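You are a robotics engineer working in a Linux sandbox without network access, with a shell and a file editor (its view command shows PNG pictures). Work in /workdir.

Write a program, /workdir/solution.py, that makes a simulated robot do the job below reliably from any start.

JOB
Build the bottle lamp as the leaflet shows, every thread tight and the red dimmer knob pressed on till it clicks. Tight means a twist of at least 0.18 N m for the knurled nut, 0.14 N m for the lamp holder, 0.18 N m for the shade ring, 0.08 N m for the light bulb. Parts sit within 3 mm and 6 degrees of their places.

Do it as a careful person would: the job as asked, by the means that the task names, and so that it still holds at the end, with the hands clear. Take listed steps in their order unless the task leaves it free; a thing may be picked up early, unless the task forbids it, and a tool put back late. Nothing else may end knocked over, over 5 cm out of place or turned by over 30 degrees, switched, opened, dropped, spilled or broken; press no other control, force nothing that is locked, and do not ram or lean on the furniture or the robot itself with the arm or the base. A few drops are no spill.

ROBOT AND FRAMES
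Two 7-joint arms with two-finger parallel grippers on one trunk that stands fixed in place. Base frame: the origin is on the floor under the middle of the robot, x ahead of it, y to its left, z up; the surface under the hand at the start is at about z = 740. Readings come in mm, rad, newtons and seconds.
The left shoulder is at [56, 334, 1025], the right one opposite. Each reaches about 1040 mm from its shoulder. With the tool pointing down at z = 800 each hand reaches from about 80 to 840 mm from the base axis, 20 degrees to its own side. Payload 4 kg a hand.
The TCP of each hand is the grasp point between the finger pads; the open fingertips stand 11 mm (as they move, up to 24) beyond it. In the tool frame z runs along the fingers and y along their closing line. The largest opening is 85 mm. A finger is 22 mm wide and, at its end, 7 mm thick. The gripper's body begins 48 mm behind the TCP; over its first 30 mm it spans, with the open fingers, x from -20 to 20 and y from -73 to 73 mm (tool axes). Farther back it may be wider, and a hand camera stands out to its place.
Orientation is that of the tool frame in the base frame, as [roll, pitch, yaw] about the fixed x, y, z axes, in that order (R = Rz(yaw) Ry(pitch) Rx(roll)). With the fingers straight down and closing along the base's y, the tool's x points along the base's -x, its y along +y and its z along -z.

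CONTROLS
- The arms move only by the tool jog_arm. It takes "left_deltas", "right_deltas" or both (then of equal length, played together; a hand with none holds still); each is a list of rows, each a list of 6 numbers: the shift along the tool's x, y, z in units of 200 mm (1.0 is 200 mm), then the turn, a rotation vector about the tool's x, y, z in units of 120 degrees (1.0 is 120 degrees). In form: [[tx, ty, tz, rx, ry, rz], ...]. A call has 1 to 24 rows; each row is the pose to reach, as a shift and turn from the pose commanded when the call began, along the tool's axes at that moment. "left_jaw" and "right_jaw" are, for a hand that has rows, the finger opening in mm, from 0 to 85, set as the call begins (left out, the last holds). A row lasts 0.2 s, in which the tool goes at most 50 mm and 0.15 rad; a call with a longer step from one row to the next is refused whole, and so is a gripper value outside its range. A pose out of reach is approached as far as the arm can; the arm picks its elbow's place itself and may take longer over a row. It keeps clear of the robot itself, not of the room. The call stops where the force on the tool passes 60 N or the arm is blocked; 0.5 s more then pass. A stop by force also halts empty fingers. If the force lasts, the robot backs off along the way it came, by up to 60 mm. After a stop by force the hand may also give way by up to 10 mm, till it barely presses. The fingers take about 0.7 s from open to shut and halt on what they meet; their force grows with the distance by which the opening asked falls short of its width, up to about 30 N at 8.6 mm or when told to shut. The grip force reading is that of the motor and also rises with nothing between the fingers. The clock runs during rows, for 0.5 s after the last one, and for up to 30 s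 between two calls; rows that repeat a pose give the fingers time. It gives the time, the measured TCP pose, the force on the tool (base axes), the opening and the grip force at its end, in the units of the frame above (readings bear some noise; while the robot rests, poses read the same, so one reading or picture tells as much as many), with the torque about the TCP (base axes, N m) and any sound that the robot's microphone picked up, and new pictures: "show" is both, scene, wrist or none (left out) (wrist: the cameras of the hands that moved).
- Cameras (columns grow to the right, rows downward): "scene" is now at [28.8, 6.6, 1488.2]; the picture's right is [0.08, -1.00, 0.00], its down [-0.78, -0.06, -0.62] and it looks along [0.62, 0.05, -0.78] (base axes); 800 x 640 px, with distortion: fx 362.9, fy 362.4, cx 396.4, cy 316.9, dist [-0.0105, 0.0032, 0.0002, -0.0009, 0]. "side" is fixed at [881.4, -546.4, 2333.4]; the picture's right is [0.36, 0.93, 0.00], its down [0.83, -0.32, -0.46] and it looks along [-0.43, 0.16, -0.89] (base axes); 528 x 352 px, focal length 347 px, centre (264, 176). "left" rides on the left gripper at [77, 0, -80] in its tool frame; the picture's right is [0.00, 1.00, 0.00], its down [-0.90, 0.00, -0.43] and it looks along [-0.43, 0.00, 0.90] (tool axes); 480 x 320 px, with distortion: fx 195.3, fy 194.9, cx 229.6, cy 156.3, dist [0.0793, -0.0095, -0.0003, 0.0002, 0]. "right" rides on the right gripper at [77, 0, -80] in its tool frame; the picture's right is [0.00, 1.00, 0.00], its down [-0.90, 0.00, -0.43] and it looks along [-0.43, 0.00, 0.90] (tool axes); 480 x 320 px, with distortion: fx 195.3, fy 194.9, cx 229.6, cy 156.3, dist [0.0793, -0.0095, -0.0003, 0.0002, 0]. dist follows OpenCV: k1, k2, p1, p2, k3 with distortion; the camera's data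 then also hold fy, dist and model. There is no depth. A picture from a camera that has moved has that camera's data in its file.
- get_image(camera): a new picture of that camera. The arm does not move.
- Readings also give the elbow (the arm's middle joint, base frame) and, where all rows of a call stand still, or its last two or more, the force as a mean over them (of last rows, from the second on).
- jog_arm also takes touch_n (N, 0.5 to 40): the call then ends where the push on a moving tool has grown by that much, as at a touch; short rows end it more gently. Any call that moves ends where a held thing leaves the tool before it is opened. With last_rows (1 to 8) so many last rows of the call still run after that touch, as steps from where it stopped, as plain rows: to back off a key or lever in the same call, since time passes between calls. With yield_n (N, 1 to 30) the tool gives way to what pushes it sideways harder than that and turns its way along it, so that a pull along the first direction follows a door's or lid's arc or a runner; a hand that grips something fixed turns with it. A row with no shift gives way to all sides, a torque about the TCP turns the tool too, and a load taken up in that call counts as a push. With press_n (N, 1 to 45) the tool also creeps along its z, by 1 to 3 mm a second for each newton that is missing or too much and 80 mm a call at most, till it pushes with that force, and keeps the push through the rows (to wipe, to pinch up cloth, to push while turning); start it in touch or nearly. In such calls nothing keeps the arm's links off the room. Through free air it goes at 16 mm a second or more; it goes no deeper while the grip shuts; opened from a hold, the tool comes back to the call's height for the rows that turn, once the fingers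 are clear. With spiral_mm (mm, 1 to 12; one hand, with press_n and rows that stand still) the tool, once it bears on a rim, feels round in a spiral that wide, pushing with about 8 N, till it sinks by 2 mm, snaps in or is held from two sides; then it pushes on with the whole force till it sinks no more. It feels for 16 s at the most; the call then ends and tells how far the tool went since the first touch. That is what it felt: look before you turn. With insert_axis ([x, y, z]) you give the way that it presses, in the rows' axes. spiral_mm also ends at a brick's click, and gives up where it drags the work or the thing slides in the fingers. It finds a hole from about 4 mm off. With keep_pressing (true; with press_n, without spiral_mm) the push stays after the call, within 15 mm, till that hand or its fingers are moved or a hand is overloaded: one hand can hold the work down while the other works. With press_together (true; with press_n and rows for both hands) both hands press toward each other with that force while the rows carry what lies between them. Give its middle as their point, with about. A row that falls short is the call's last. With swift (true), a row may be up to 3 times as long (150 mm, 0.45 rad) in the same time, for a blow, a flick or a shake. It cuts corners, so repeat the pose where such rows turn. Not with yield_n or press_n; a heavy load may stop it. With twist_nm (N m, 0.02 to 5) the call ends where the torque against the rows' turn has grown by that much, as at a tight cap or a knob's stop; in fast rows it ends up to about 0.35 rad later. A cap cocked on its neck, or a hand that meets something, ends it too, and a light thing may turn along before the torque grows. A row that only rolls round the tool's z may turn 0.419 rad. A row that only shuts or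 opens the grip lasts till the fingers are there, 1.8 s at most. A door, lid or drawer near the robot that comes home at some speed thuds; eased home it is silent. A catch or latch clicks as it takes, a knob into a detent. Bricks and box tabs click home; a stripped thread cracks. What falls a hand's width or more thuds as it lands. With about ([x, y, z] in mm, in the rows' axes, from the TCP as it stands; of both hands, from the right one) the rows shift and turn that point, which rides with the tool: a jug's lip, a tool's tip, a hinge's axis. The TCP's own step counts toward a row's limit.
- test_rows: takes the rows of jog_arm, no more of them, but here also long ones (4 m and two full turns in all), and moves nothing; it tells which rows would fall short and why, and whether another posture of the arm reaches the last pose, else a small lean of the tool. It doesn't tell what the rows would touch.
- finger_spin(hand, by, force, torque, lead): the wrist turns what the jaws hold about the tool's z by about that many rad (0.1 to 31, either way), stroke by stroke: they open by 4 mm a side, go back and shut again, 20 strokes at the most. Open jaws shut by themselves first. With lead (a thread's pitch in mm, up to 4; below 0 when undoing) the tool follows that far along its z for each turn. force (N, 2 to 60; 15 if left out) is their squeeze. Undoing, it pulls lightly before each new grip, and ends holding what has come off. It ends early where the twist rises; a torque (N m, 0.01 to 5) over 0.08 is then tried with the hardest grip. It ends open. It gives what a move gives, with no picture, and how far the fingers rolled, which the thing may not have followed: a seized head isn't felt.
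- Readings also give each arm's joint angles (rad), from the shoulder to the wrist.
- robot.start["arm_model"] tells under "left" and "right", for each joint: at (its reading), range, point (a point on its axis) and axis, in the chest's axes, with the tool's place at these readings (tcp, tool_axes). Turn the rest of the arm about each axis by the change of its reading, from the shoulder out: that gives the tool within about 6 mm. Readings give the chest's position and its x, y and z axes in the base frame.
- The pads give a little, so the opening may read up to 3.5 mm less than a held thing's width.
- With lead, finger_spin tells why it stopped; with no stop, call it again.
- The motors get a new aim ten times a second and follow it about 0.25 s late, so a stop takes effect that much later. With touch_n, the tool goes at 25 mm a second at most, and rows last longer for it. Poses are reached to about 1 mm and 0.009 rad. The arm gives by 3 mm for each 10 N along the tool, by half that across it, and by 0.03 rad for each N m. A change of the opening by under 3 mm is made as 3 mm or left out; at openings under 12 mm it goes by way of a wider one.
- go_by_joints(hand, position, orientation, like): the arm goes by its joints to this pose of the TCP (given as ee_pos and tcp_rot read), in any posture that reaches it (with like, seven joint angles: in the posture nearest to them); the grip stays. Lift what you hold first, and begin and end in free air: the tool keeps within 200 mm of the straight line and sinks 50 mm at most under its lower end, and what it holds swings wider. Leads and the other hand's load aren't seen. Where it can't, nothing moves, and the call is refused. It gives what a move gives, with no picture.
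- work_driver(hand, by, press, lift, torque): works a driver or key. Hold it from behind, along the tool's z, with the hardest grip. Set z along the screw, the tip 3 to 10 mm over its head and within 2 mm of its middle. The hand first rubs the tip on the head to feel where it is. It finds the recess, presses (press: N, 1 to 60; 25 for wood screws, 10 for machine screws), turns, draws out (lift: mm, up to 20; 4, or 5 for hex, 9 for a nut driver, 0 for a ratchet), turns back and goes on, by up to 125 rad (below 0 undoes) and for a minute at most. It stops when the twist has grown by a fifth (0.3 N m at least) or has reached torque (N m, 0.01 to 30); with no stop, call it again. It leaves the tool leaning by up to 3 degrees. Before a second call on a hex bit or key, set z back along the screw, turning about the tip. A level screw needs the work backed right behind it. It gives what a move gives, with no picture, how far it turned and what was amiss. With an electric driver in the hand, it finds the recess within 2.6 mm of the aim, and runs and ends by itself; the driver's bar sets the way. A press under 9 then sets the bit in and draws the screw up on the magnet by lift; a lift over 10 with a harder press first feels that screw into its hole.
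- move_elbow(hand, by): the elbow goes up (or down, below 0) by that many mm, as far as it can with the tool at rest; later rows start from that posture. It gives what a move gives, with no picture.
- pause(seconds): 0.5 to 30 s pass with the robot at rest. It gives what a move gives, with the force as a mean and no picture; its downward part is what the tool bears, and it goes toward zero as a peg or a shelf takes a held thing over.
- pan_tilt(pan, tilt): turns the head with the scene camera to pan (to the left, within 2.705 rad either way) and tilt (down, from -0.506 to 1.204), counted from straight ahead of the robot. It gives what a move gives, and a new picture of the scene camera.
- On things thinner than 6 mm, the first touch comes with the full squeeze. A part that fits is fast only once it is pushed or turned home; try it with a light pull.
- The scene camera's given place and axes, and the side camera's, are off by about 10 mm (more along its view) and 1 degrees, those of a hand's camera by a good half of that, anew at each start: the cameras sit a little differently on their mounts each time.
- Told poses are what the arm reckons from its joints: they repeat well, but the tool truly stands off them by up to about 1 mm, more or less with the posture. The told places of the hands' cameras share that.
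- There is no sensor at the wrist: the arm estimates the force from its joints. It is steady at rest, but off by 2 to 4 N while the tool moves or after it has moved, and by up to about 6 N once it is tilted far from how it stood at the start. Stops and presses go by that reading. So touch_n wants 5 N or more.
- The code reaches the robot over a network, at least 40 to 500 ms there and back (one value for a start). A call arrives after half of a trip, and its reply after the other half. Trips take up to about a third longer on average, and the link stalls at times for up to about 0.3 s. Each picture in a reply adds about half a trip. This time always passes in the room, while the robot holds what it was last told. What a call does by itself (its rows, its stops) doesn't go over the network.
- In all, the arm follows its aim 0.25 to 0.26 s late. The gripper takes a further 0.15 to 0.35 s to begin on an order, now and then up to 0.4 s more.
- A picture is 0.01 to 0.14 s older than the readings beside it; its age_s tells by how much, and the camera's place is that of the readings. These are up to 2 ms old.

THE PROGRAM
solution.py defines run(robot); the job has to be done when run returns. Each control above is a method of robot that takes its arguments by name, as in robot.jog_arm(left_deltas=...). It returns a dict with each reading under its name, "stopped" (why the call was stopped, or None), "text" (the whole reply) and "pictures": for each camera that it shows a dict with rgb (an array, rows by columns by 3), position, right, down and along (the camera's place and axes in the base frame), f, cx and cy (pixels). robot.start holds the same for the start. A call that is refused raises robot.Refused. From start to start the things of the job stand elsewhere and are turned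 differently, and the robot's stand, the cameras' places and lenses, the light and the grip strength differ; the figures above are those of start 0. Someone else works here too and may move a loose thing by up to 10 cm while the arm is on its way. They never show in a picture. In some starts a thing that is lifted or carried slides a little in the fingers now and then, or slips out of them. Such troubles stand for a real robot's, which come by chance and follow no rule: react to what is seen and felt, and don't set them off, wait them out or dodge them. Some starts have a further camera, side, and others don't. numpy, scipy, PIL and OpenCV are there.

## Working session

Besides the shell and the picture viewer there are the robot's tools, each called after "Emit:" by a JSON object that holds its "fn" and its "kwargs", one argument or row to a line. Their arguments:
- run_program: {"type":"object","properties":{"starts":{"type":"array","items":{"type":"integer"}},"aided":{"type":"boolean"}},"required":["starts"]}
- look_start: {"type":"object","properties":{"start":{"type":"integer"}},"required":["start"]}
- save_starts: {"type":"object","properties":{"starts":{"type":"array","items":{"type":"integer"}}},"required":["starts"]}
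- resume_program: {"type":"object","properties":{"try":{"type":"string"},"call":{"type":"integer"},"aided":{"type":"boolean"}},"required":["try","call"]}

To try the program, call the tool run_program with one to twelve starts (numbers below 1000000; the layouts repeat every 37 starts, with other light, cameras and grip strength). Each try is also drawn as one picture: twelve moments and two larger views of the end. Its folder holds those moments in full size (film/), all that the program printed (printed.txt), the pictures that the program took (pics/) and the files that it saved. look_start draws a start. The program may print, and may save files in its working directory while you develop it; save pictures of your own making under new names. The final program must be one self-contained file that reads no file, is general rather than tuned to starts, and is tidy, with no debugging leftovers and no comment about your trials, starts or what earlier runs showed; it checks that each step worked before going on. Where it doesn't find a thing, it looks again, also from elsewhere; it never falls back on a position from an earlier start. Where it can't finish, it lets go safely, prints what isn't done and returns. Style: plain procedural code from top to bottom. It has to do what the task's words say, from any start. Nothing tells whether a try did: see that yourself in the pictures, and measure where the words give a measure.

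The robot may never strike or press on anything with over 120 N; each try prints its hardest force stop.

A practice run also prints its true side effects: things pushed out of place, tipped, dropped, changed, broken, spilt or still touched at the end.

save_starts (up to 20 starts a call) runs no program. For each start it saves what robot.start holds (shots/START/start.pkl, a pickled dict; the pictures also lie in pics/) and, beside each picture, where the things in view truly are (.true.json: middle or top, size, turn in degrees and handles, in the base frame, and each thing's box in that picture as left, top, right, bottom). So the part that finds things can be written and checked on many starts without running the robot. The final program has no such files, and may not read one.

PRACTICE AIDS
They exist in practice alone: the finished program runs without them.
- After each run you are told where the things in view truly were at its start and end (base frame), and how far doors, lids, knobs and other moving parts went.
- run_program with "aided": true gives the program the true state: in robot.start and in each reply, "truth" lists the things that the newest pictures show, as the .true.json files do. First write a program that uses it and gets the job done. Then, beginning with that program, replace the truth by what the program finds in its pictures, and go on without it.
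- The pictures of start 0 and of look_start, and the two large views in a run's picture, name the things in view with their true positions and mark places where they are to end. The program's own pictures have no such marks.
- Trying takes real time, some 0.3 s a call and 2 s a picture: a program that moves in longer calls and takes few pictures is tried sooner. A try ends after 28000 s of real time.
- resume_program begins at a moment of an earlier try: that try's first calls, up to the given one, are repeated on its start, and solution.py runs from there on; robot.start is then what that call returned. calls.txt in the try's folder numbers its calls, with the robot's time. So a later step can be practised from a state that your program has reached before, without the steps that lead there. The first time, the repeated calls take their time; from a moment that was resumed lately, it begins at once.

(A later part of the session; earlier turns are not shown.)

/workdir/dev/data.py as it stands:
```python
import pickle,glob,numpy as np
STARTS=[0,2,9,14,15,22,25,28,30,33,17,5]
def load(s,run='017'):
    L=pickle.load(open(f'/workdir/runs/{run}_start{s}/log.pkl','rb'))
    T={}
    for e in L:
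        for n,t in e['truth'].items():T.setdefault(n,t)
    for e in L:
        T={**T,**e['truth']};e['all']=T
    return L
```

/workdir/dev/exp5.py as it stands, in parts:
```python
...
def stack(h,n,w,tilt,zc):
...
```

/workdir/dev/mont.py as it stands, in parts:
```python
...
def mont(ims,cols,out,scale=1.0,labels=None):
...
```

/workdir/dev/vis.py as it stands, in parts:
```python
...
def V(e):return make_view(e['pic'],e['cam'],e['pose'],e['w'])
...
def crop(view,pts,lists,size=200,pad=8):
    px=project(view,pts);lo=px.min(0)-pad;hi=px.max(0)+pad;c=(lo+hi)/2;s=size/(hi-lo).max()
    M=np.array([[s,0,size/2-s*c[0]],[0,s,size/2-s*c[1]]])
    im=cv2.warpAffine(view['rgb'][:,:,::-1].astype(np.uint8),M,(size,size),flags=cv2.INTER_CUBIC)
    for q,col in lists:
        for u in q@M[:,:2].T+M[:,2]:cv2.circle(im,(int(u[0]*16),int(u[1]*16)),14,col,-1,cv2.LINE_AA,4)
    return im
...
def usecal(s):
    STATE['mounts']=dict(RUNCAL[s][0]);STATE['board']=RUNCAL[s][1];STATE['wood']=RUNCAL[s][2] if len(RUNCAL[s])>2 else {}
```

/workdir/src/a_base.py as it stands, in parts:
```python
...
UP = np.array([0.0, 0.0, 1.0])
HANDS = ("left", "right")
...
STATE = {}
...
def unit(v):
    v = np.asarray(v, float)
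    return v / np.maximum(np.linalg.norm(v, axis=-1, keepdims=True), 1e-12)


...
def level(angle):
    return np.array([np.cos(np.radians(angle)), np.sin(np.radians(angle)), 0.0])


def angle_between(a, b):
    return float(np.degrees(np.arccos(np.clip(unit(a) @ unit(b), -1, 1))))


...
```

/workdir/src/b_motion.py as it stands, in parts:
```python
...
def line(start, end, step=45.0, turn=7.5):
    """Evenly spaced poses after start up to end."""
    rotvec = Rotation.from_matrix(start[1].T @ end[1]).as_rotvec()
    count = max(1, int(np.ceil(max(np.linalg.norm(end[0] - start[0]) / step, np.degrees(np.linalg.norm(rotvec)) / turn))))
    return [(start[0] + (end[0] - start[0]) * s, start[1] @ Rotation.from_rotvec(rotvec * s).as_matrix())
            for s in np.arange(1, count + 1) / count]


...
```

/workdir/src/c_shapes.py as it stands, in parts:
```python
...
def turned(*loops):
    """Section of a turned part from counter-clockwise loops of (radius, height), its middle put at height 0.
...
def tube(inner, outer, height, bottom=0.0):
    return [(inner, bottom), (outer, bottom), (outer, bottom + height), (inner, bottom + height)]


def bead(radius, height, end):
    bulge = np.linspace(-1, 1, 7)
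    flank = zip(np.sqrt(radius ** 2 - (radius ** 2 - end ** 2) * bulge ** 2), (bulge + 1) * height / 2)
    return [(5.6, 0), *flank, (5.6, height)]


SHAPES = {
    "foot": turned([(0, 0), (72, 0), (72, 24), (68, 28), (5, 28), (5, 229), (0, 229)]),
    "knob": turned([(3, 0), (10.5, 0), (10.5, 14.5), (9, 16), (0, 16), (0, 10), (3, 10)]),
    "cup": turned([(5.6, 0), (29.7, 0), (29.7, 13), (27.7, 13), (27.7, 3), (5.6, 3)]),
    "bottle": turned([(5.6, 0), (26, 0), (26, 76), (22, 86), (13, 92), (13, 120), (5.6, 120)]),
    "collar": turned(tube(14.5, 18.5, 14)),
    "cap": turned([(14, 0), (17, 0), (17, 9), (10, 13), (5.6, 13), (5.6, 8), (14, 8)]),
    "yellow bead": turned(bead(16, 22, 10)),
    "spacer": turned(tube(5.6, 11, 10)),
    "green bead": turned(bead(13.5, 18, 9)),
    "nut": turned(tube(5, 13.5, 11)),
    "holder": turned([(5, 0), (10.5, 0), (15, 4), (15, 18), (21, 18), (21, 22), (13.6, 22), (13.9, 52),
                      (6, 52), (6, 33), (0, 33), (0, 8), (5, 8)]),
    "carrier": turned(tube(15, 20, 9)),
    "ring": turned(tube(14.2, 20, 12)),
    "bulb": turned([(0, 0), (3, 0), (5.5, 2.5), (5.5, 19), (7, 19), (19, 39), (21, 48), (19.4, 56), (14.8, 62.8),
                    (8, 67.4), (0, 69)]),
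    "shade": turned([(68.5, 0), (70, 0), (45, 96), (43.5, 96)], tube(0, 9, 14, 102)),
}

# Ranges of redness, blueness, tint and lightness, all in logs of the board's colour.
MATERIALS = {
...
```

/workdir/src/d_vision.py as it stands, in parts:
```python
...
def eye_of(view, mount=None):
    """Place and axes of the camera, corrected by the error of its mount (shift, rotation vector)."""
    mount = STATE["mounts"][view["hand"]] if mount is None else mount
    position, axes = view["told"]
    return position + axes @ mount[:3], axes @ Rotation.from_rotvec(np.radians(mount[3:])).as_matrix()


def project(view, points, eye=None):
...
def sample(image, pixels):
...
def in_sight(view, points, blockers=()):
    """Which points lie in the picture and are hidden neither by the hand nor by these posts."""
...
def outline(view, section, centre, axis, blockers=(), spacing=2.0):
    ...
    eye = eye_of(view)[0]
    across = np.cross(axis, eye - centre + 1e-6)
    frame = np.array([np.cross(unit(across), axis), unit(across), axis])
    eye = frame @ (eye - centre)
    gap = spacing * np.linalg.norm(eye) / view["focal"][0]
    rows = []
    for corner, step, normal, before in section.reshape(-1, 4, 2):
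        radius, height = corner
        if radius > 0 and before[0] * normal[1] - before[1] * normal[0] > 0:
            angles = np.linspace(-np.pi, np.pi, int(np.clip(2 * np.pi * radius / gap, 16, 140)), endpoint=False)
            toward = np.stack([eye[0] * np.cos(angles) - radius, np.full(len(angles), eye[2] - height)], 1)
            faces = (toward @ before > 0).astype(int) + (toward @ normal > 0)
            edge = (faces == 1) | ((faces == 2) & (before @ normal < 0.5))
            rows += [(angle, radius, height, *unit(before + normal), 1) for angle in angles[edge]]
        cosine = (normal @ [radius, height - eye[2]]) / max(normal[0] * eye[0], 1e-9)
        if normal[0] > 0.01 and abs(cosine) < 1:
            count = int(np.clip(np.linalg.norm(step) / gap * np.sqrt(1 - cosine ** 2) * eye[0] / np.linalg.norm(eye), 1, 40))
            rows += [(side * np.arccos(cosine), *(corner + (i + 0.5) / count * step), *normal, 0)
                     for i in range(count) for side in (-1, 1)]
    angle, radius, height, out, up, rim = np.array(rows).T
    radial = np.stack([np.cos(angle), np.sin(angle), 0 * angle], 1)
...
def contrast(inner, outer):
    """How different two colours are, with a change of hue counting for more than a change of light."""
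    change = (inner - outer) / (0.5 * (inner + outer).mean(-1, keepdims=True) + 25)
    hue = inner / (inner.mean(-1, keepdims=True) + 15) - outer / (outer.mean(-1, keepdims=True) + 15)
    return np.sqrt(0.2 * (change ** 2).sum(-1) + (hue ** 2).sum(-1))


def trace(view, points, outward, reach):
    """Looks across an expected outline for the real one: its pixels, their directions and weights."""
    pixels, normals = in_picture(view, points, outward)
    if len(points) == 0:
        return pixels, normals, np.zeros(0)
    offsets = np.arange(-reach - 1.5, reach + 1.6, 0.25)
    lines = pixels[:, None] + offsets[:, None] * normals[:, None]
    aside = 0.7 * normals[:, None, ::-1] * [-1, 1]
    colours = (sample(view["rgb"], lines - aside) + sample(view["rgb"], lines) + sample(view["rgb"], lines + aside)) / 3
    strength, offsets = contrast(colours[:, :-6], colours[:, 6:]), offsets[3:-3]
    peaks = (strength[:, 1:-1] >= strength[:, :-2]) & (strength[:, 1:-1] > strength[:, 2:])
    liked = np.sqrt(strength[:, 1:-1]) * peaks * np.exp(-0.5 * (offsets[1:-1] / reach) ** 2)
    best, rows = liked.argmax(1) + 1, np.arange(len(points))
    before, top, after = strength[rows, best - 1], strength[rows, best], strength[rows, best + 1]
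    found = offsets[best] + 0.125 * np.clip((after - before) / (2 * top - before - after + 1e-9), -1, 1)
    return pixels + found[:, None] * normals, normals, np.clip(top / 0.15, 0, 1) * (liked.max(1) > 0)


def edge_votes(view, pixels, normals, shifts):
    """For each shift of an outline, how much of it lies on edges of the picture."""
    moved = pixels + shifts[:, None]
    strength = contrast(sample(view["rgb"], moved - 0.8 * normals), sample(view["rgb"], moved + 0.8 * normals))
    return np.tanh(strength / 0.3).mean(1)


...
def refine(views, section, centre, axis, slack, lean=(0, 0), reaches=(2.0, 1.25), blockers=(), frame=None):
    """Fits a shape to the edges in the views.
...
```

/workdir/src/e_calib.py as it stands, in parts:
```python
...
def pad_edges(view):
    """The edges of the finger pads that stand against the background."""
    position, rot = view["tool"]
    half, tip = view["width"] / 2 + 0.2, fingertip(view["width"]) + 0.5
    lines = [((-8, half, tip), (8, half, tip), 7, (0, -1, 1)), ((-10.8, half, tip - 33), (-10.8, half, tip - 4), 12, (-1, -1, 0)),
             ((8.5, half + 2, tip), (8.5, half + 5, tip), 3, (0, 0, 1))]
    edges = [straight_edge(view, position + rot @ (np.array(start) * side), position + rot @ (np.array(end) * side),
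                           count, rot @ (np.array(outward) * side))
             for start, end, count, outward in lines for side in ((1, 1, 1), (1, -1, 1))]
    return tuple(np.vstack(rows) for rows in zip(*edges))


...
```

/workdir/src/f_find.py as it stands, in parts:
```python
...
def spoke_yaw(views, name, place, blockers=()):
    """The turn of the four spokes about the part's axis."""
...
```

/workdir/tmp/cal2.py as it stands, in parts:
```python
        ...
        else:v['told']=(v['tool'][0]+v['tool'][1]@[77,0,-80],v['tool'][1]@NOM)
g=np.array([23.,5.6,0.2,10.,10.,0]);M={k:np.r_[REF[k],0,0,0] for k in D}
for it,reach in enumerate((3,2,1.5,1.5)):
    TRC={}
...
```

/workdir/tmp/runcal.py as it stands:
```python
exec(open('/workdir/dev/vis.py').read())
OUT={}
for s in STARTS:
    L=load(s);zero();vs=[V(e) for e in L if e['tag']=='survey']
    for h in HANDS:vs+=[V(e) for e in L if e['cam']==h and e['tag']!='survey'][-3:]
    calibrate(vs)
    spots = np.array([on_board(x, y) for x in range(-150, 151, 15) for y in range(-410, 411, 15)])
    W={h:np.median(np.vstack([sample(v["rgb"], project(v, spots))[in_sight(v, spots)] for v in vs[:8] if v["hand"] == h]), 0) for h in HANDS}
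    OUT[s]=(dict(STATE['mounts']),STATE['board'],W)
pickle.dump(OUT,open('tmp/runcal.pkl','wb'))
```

View /workdir/tmp/a.png

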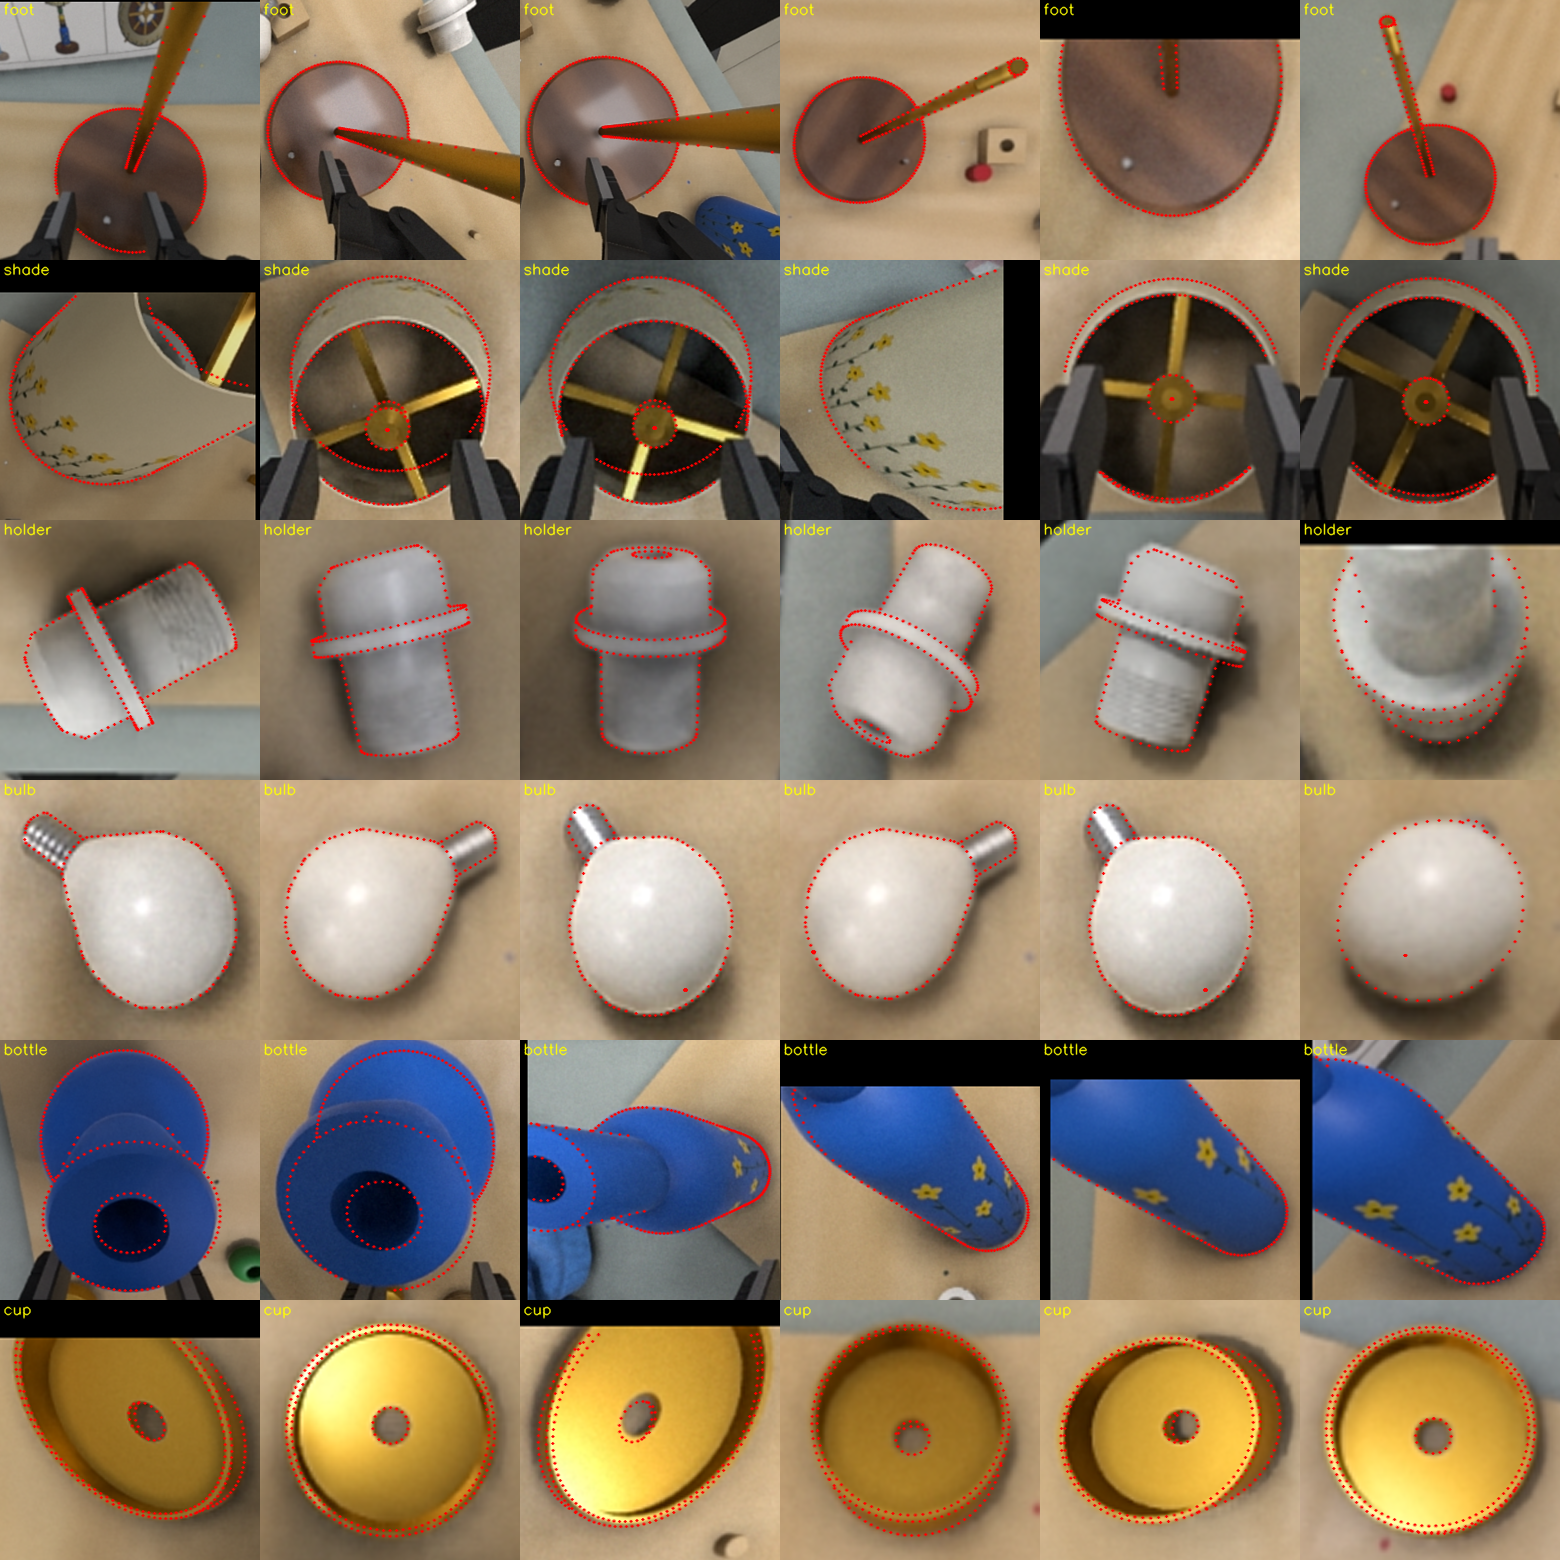

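```bash
cd /workdir && python3 - <<'E'
s=open('/workdir/src/d_vision.py').read()
a=s.index('    offsets = np.arange(-reach - 1.5');b=s.index('def edge_votes')
s=s[:a]+'''    offsets = np.arange(-reach - 2.0, reach + 2.1, 0.25)
    lines = pixels[:, None] + offsets[:, None] * normals[:, None]
    aside = 0.7 * normals[:, None, ::-1] * [-1, 1]
    colours = (sample(view["rgb"], lines - aside) + sample(view["rgb"], lines) + sample(view["rgb"], lines + aside)) / 3
    strength, offsets = contrast(colours[:, :-6], colours[:, 6:]), offsets[3:-3]
    peaks = (strength[:, 4:-4] >= strength[:, 3:-5]) & (strength[:, 4:-4] > strength[:, 5:-3])
    liked = np.sqrt(strength[:, 4:-4]) * peaks * np.exp(-0.5 * (offsets[4:-4] / reach) ** 2)
    best, rows = liked.argmax(1) + 4, np.arange(len(points))
    window = best[:, None] + np.arange(-4, 5)
    changes = (colours[:, :-6] - colours[:, 6:])[rows[:, None], window]
    slopes = (changes * unit(changes[:, 4:5])).sum(-1)
    slopes = np.maximum(slopes - 0.8 * slopes.max(1, keepdims=True), 0) + 1e-9
    found = (slopes * offsets[window]).sum(1) / slopes.sum(1)
    return pixels + found[:, None] * normals, normals, np.clip(strength[rows, best] / 0.15, 0, 1) * (liked.max(1) > 0)


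'''+s[b:]
s=s.replace("offsets = np.arange(-reach - 2.0, reach + 2.1, 0.25)","offsets = np.arange(-reach - 2.25, reach + 2.3, 0.25)")
s=s.replace('''        if radius > 0 and before[0] * normal[1] - before[1] * normal[0] > 0:
''','''        if radius > 0:
            convex = before[0] * normal[1] - before[1] * normal[0] > 0
''').replace("edge = (faces == 1) | ((faces == 2) & (before @ normal < 0.5))","edge = ((faces == 1) & convex) | ((faces == 2) & (before @ normal < 0.5))")
open('/workdir/src/d_vision.py','w').write(s)
s=open('/workdir/tmp/cal2.py').read()
open('/workdir/tmp/loops_override.py','w').write('''
LOOPS["holder"]=[[(5, 0), (11.7, 0), (16.5, 4.5), (16.8, 18), (21, 18), (21, 22), (14, 22), (13.8, 52),(6, 52), (6, 33), (0, 33), (0, 8), (5, 8)]]
LOOPS["shade"]=[[(69, 0), (70, 0), (44.5, 96), (43.5, 96)], tube(0, 9, 14, 102)]
LOOPS["bottle"]=[[(5.4, 0), (26, 0),(26,40), (26, 71),(24.6,79), (21, 85.5), (13, 90), (13, 120), (5.4, 120)]]
''')
E
export OMP_NUM_THREADS=1 OPENBLAS_NUM_THREADS=1; python3 tmp/cal1.py; python3 tmp/cal2.py tool | head -3
```

```text
Traceback (most recent call last):
  File "/workdir/tmp/cal2.py", line 23, in <module>
    x=np.r_[M[k],g];r=allres(k,M[k],g);J=np.stack([(allres(k,(x+d)[:9],(x+d)[9:])-r)/1e-3 for d in np.eye(15)*1e-3],1)
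                      ~~~~~~^^^^^^^^^^
  File "/workdir/tmp/cal2.py", line 19, in allres
    def allres(k,m,g):return np.concatenate([fres(k,m,g)/0.4,pres(k,m),m/[6,6,12,.7,.7,.7,.7,.7,.7]])
                                                             ~~~~^^^^^
  File "/workdir/tmp/cal2.py", line 18, in pres
    def pres(k,m):return np.concatenate([(project(v,p+m[6:],eye_of(v,m[:6]))-q)*kk/(0.6+0.2*kk) for v,p,q,kk,*_ in D[k][1]])
                                                    ~^~~~~~
ValueError: operands could not be broadcast together with shapes (3,) (6,) 
```

```bash
cd /workdir && export OMP_NUM_THREADS=1 OPENBLAS_NUM_THREADS=1; sed -i 's/np.r_\[REF\[k\],0,0,0\]/np.r_[REF[k][:6],0,0,0]/; s/^for it,reach in/M[33,"right"][:6]=RUNCAL[33][0]["right"]\n&/' tmp/cal2.py; python3 tmp/cal2.py tool | head -3
```

```text
[24.55  5.58  0.11 11.06  8.46  0.03]
tool 0.4243472740074886 [ 0.61  0.47 -2.19 -0.    0.08  0.03 -0.13  0.02 -0.01] [2.98 4.01 7.58 0.4  0.42 0.38 0.48 0.4  0.39]
[0.14 0.05 0.02 0.09 0.09 0.03]
```

```bash
cd /workdir && export OMP_NUM_THREADS=1 OPENBLAS_NUM_THREADS=1; sed -i 's/view\["width"\] \/ 2 + 0.2/view["width"] \/ 2 + 0.1/; s/-10.8/-11/g' src/e_calib.py; python3 tmp/runcal.py; (python3 tmp/prof.py foot,shade,holder,bulb,bottle,cup a.png > tmp/o1 2>&1 &  python3 tmp/prof.py "knob,collar,cap,yellow bead,spacer,green bead,nut,carrier,ring" b.png > tmp/o2 2>&1; wait); cat tmp/o1 tmp/o2; python3 -c "
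import cv2;i=cv2.imread('tmp/b.png');cv2.imwrite('tmp/b.png',cv2.resize(i,None,fx=.62,fy=.62,interpolation=cv2.INTER_AREA))"
```

```text
foot 15 support 0.89 [(-0.0, 0.0), (70.4, 0.0), (72.1, 23.6), (68.2, 28.2), (4.7, 29.4), (4.7, 229.2), (-0.0, 229.0)]
shade 7 support 0.72 [(70.1, 0.0), (69.9, 0.0), (44.1, 95.8), (43.7, 96.5), (-0.0, 102.0), (8.5, 102.0), (9.0, 114.8), (0.0, 115.9)]
holder 5 support 0.73 [(5.3, 0.0), (12.3, -0.0), (16.3, 4.8), (17.1, 19.4), (20.7, 17.9), (20.8, 22.1), (13.9, 21.2), (13.6, 51.8), (6.9, 52.3), (6.6, 33.0), (0.0, 33.0), (0.0, 8.0), (5.0, 8.0)]
bulb 2 support 0.78 [(-0.0, 0.0), (2.6, 0.0), (5.3, 2.5), (5.4, 19.0), (6.8, 19.6), (19.4, 38.9), (21.1, 47.9), (19.4, 55.9), (14.6, 62.7), (7.9, 67.0), (0.0, 68.8)]
bottle 12 support 0.81 [(5.5, 0.0), (25.5, 0.0), (25.8, 40.0), (25.8, 71.9), (24.4, 79.7), (20.8, 86.1), (13.2, 89.7), (12.6, 120.0), (5.5, 119.4)]
cup 11 support 0.73 [(6.6, 0.0), (28.8, 0.0), (29.6, 12.4), (27.8, 12.7), (27.2, 4.6), (5.4, 4.5)]
knob 8 support 0.95 [(3.0, 0.0), (10.0, 0.0), (10.4, 14.3), (8.9, 15.9), (-0.0, 16.0), (0.0, 10.0), (3.0, 10.0)]
collar 11 support 0.75 [(15.1, 0.0), (17.9, 0.0), (18.0, 13.2), (14.8, 12.9)]
cap 12 support 0.89 [(13.8, -0.0), (16.8, -0.0), (16.8, 9.6), (14.2, 11.4), (10.0, 13.0), (5.3, 12.7), (6.1, 7.8), (14.0, 8.0)]
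yellow bead 11 support 0.88 [(6.0, -0.0), (9.6, 0.0), (13.4, 3.9), (15.1, 6.4), (15.8, 11.0), (15.8, 14.5), (14.0, 18.5), (10.1, 22.1), (5.6, 21.2)]
spacer 11 support 0.77 [(6.8, -0.0), (10.5, -0.0), (10.9, 10.0), (5.4, 10.5)]
green bead 12 support 0.88 [(6.0, -0.0), (8.3, 0.0), (11.4, 3.3), (13.0, 6.3), (13.2, 9.1), (13.2, 12.0), (12.0, 15.1), (8.8, 17.9), (5.6, 17.3)]
nut 11 support 0.75 [(6.2, -0.0), (12.9, -0.0), (13.2, 11.1), (5.1, 11.5)]
carrier 4 support 0.84 [(15.3, 0.0), (20.4, 0.0), (20.5, 8.6), (14.4, 8.8)]
ring 9 support 0.85 [(15.1, 0.0), (19.6, 0.0), (19.9, 11.3), (14.4, 11.8)]
```

View /workdir/tmp/b.png

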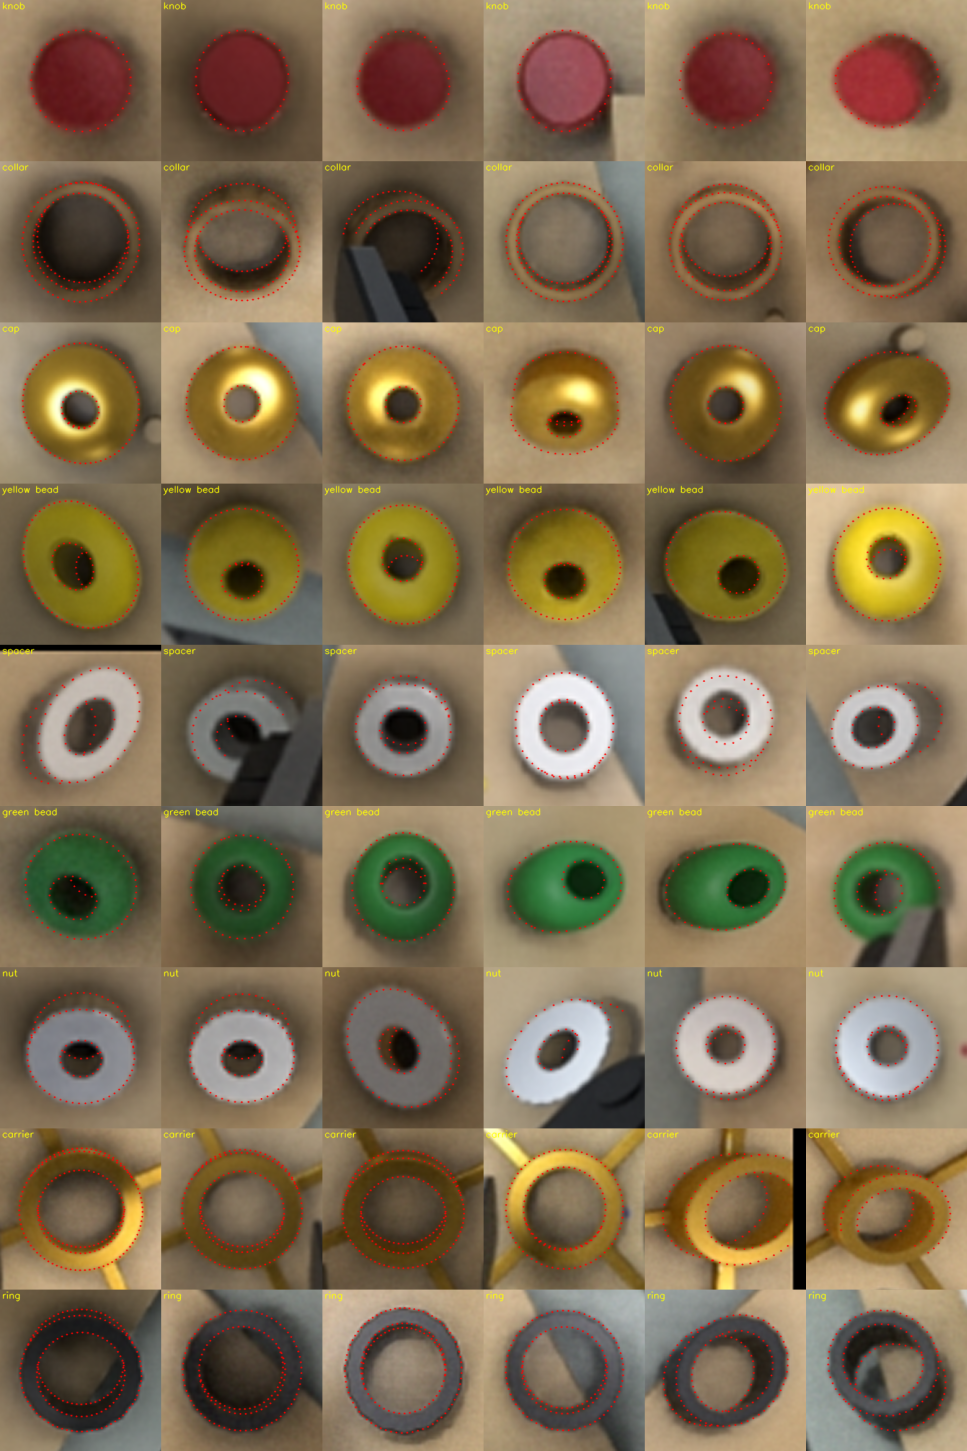

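```bash
cd /workdir && python3 - <<'E'
s=open('/workdir/src/c_shapes.py').read()
a=s.index('SHAPES = {');b=s.index('# Ranges of redness')
s=s[:a]+'''SHAPES = {
    "foot": turned([(0, 0), (71, 0), (72, 23.6), (68.2, 28), (4.8, 28), (4.8, 229), (0, 229)]),
    "knob": turned([(3, 0), (10.3, 0), (10.4, 14.3), (8.9, 16), (0, 16), (0, 10), (3, 10)]),
    "cup": turned([(5.5, 0), (29.3, 0), (29.7, 12.7), (27.7, 12.7), (27.3, 4.5), (5.5, 4.5)]),
    "bottle": turned([(5.5, 0), (25.8, 0), (25.8, 72), (24.4, 79.7), (20.8, 86), (13, 90), (12.8, 120), (5.5, 120)]),
    "collar": turned(tube(14.8, 18.2, 13.4)),
    "cap": turned([(14, 0), (16.8, 0), (16.8, 9.5), (10, 13), (5.4, 13), (5.4, 8), (14, 8)]),
    "yellow bead": turned(bead(16, 22, 10)),
    "spacer": turned(tube(5.5, 10.9, 10)),
    "green bead": turned(bead(13.4, 18, 8.6)),
    "nut": turned(tube(5.1, 13.2, 11)),
    "holder": turned([(5.2, 0), (12, 0), (16.4, 4.7), (16.9, 18), (20.8, 18), (20.8, 22), (13.9, 22), (13.7, 52),
                      (6.6, 52), (6.6, 33), (0, 33), (0, 8), (5.2, 8)]),
    "carrier": turned(tube(14.5, 20.4, 8.8)),
    "ring": turned(tube(14.4, 19.8, 11.8)),
    "bulb": turned([(0, 0), (2.7, 0), (5.4, 2.5), (5.4, 19), (6.8, 19.5), (19.4, 39), (21.1, 48), (19.4, 56), (14.6, 62.7),
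                    (7.9, 67), (0, 69)]),
    "shade": turned([(69.3, 0), (70.3, 0), (44.4, 96), (43.4, 96)], tube(0, 8.9, 14, 102)),
}

'''+s[b:]
open('/workdir/src/c_shapes.py','w').write(s)
E
cat > tmp/f.py <<'E'
exec(open('/workdir/dev/vis.py').read())
ims=[];lab=[]
for s in STARTS[:6]+[17,5]:
    L=load(s);usecal(s)
    xs=np.arange(20,-130,-.5);ys=np.r_[np.arange(330,100,-.5),np.arange(-110,-190,-.5)]
    G=np.stack(np.meshgrid(xs,ys,indexing='ij'),-1)@STATE['board']['axes'].T+STATE['board']['centre'];G=np.concatenate([G,np.where(ys>0,756,765.)[None,:,None]+0*G[...,:1]],-1)
    tot=0;w=1e-30
    for e in L:
        if e['cam'] not in HANDS:continue
        v=V(e);d=np.linalg.norm(G-eye_of(v)[0],axis=-1);k=in_sight(v,G)*(200/d)**4
        tot=tot+sample(v['rgb'],project(v,G))*k[...,None];w=w+k
    im=np.ascontiguousarray((tot/w[...,None])[...,::-1].astype(np.uint8))
    for x in(0,-50,-100):cv2.line(im,(0,(20-x)*2),(620,(20-x)*2),(0,0,255),1)
    for u in (60,160,260,360,540):cv2.line(im,(u,0),(u,300),(0,0,255),1)
    ims.append(im);lab.append(str(s))
mont(ims,2,'tmp/a.png',1,lab)
ims=[]
for s in STARTS:
    L=load(s);usecal(s);parts=pickle.load(open('/workdir/tmp/parts%d.pkl'%s,'rb'))[0];p=parts['carrier'];p['axis']=UP
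    c=p['centre'].copy();c[2]=753.4
    for e in L:
        if e['cam'] not in HANDS:continue
        v=V(e);ey=eye_of(v)[0]-c
        if np.linalg.norm(ey)<270 and angle_between(ey,UP)>35 and in_sight(v,c+np.array([85*level(a) for a in range(0,360,45)])).all():
            v=V(e);c2=refine([v],SHAPES['carrier'],c,UP,(2,2,0))[0];q=dict(p,centre=c2);q['yaw']=spoke_yaw([v],'carrier',q)
            P=np.array([c2+r*level(q['yaw']+90*k)+[0,0,h-4.4] for k in range(4) for r,h in((40,2),(50,2),(60,2),(70,2),(80,2),(80,13))])
            ims.append(crop(v,P,[(project(v,P),(255,0,0))],520,10))
mont(ims[:3],3,'tmp/b.png');print(len(ims))
E
python3 tmp/f.py
```

```text
Traceback (most recent call last):
  File "/workdir/tmp/f.py", line 28, in <module>
    mont(ims[:3],3,'tmp/b.png');print(len(ims))
    ~~~~^^^^^^^^^^^^^^^^^^^^^^^
  File "/workdir/dev/mont.py", line 4, in mont
    h=max(i.shape[0] for i in ims);w=max(i.shape[1] for i in ims)
ValueError: max() iterable argument is empty
```

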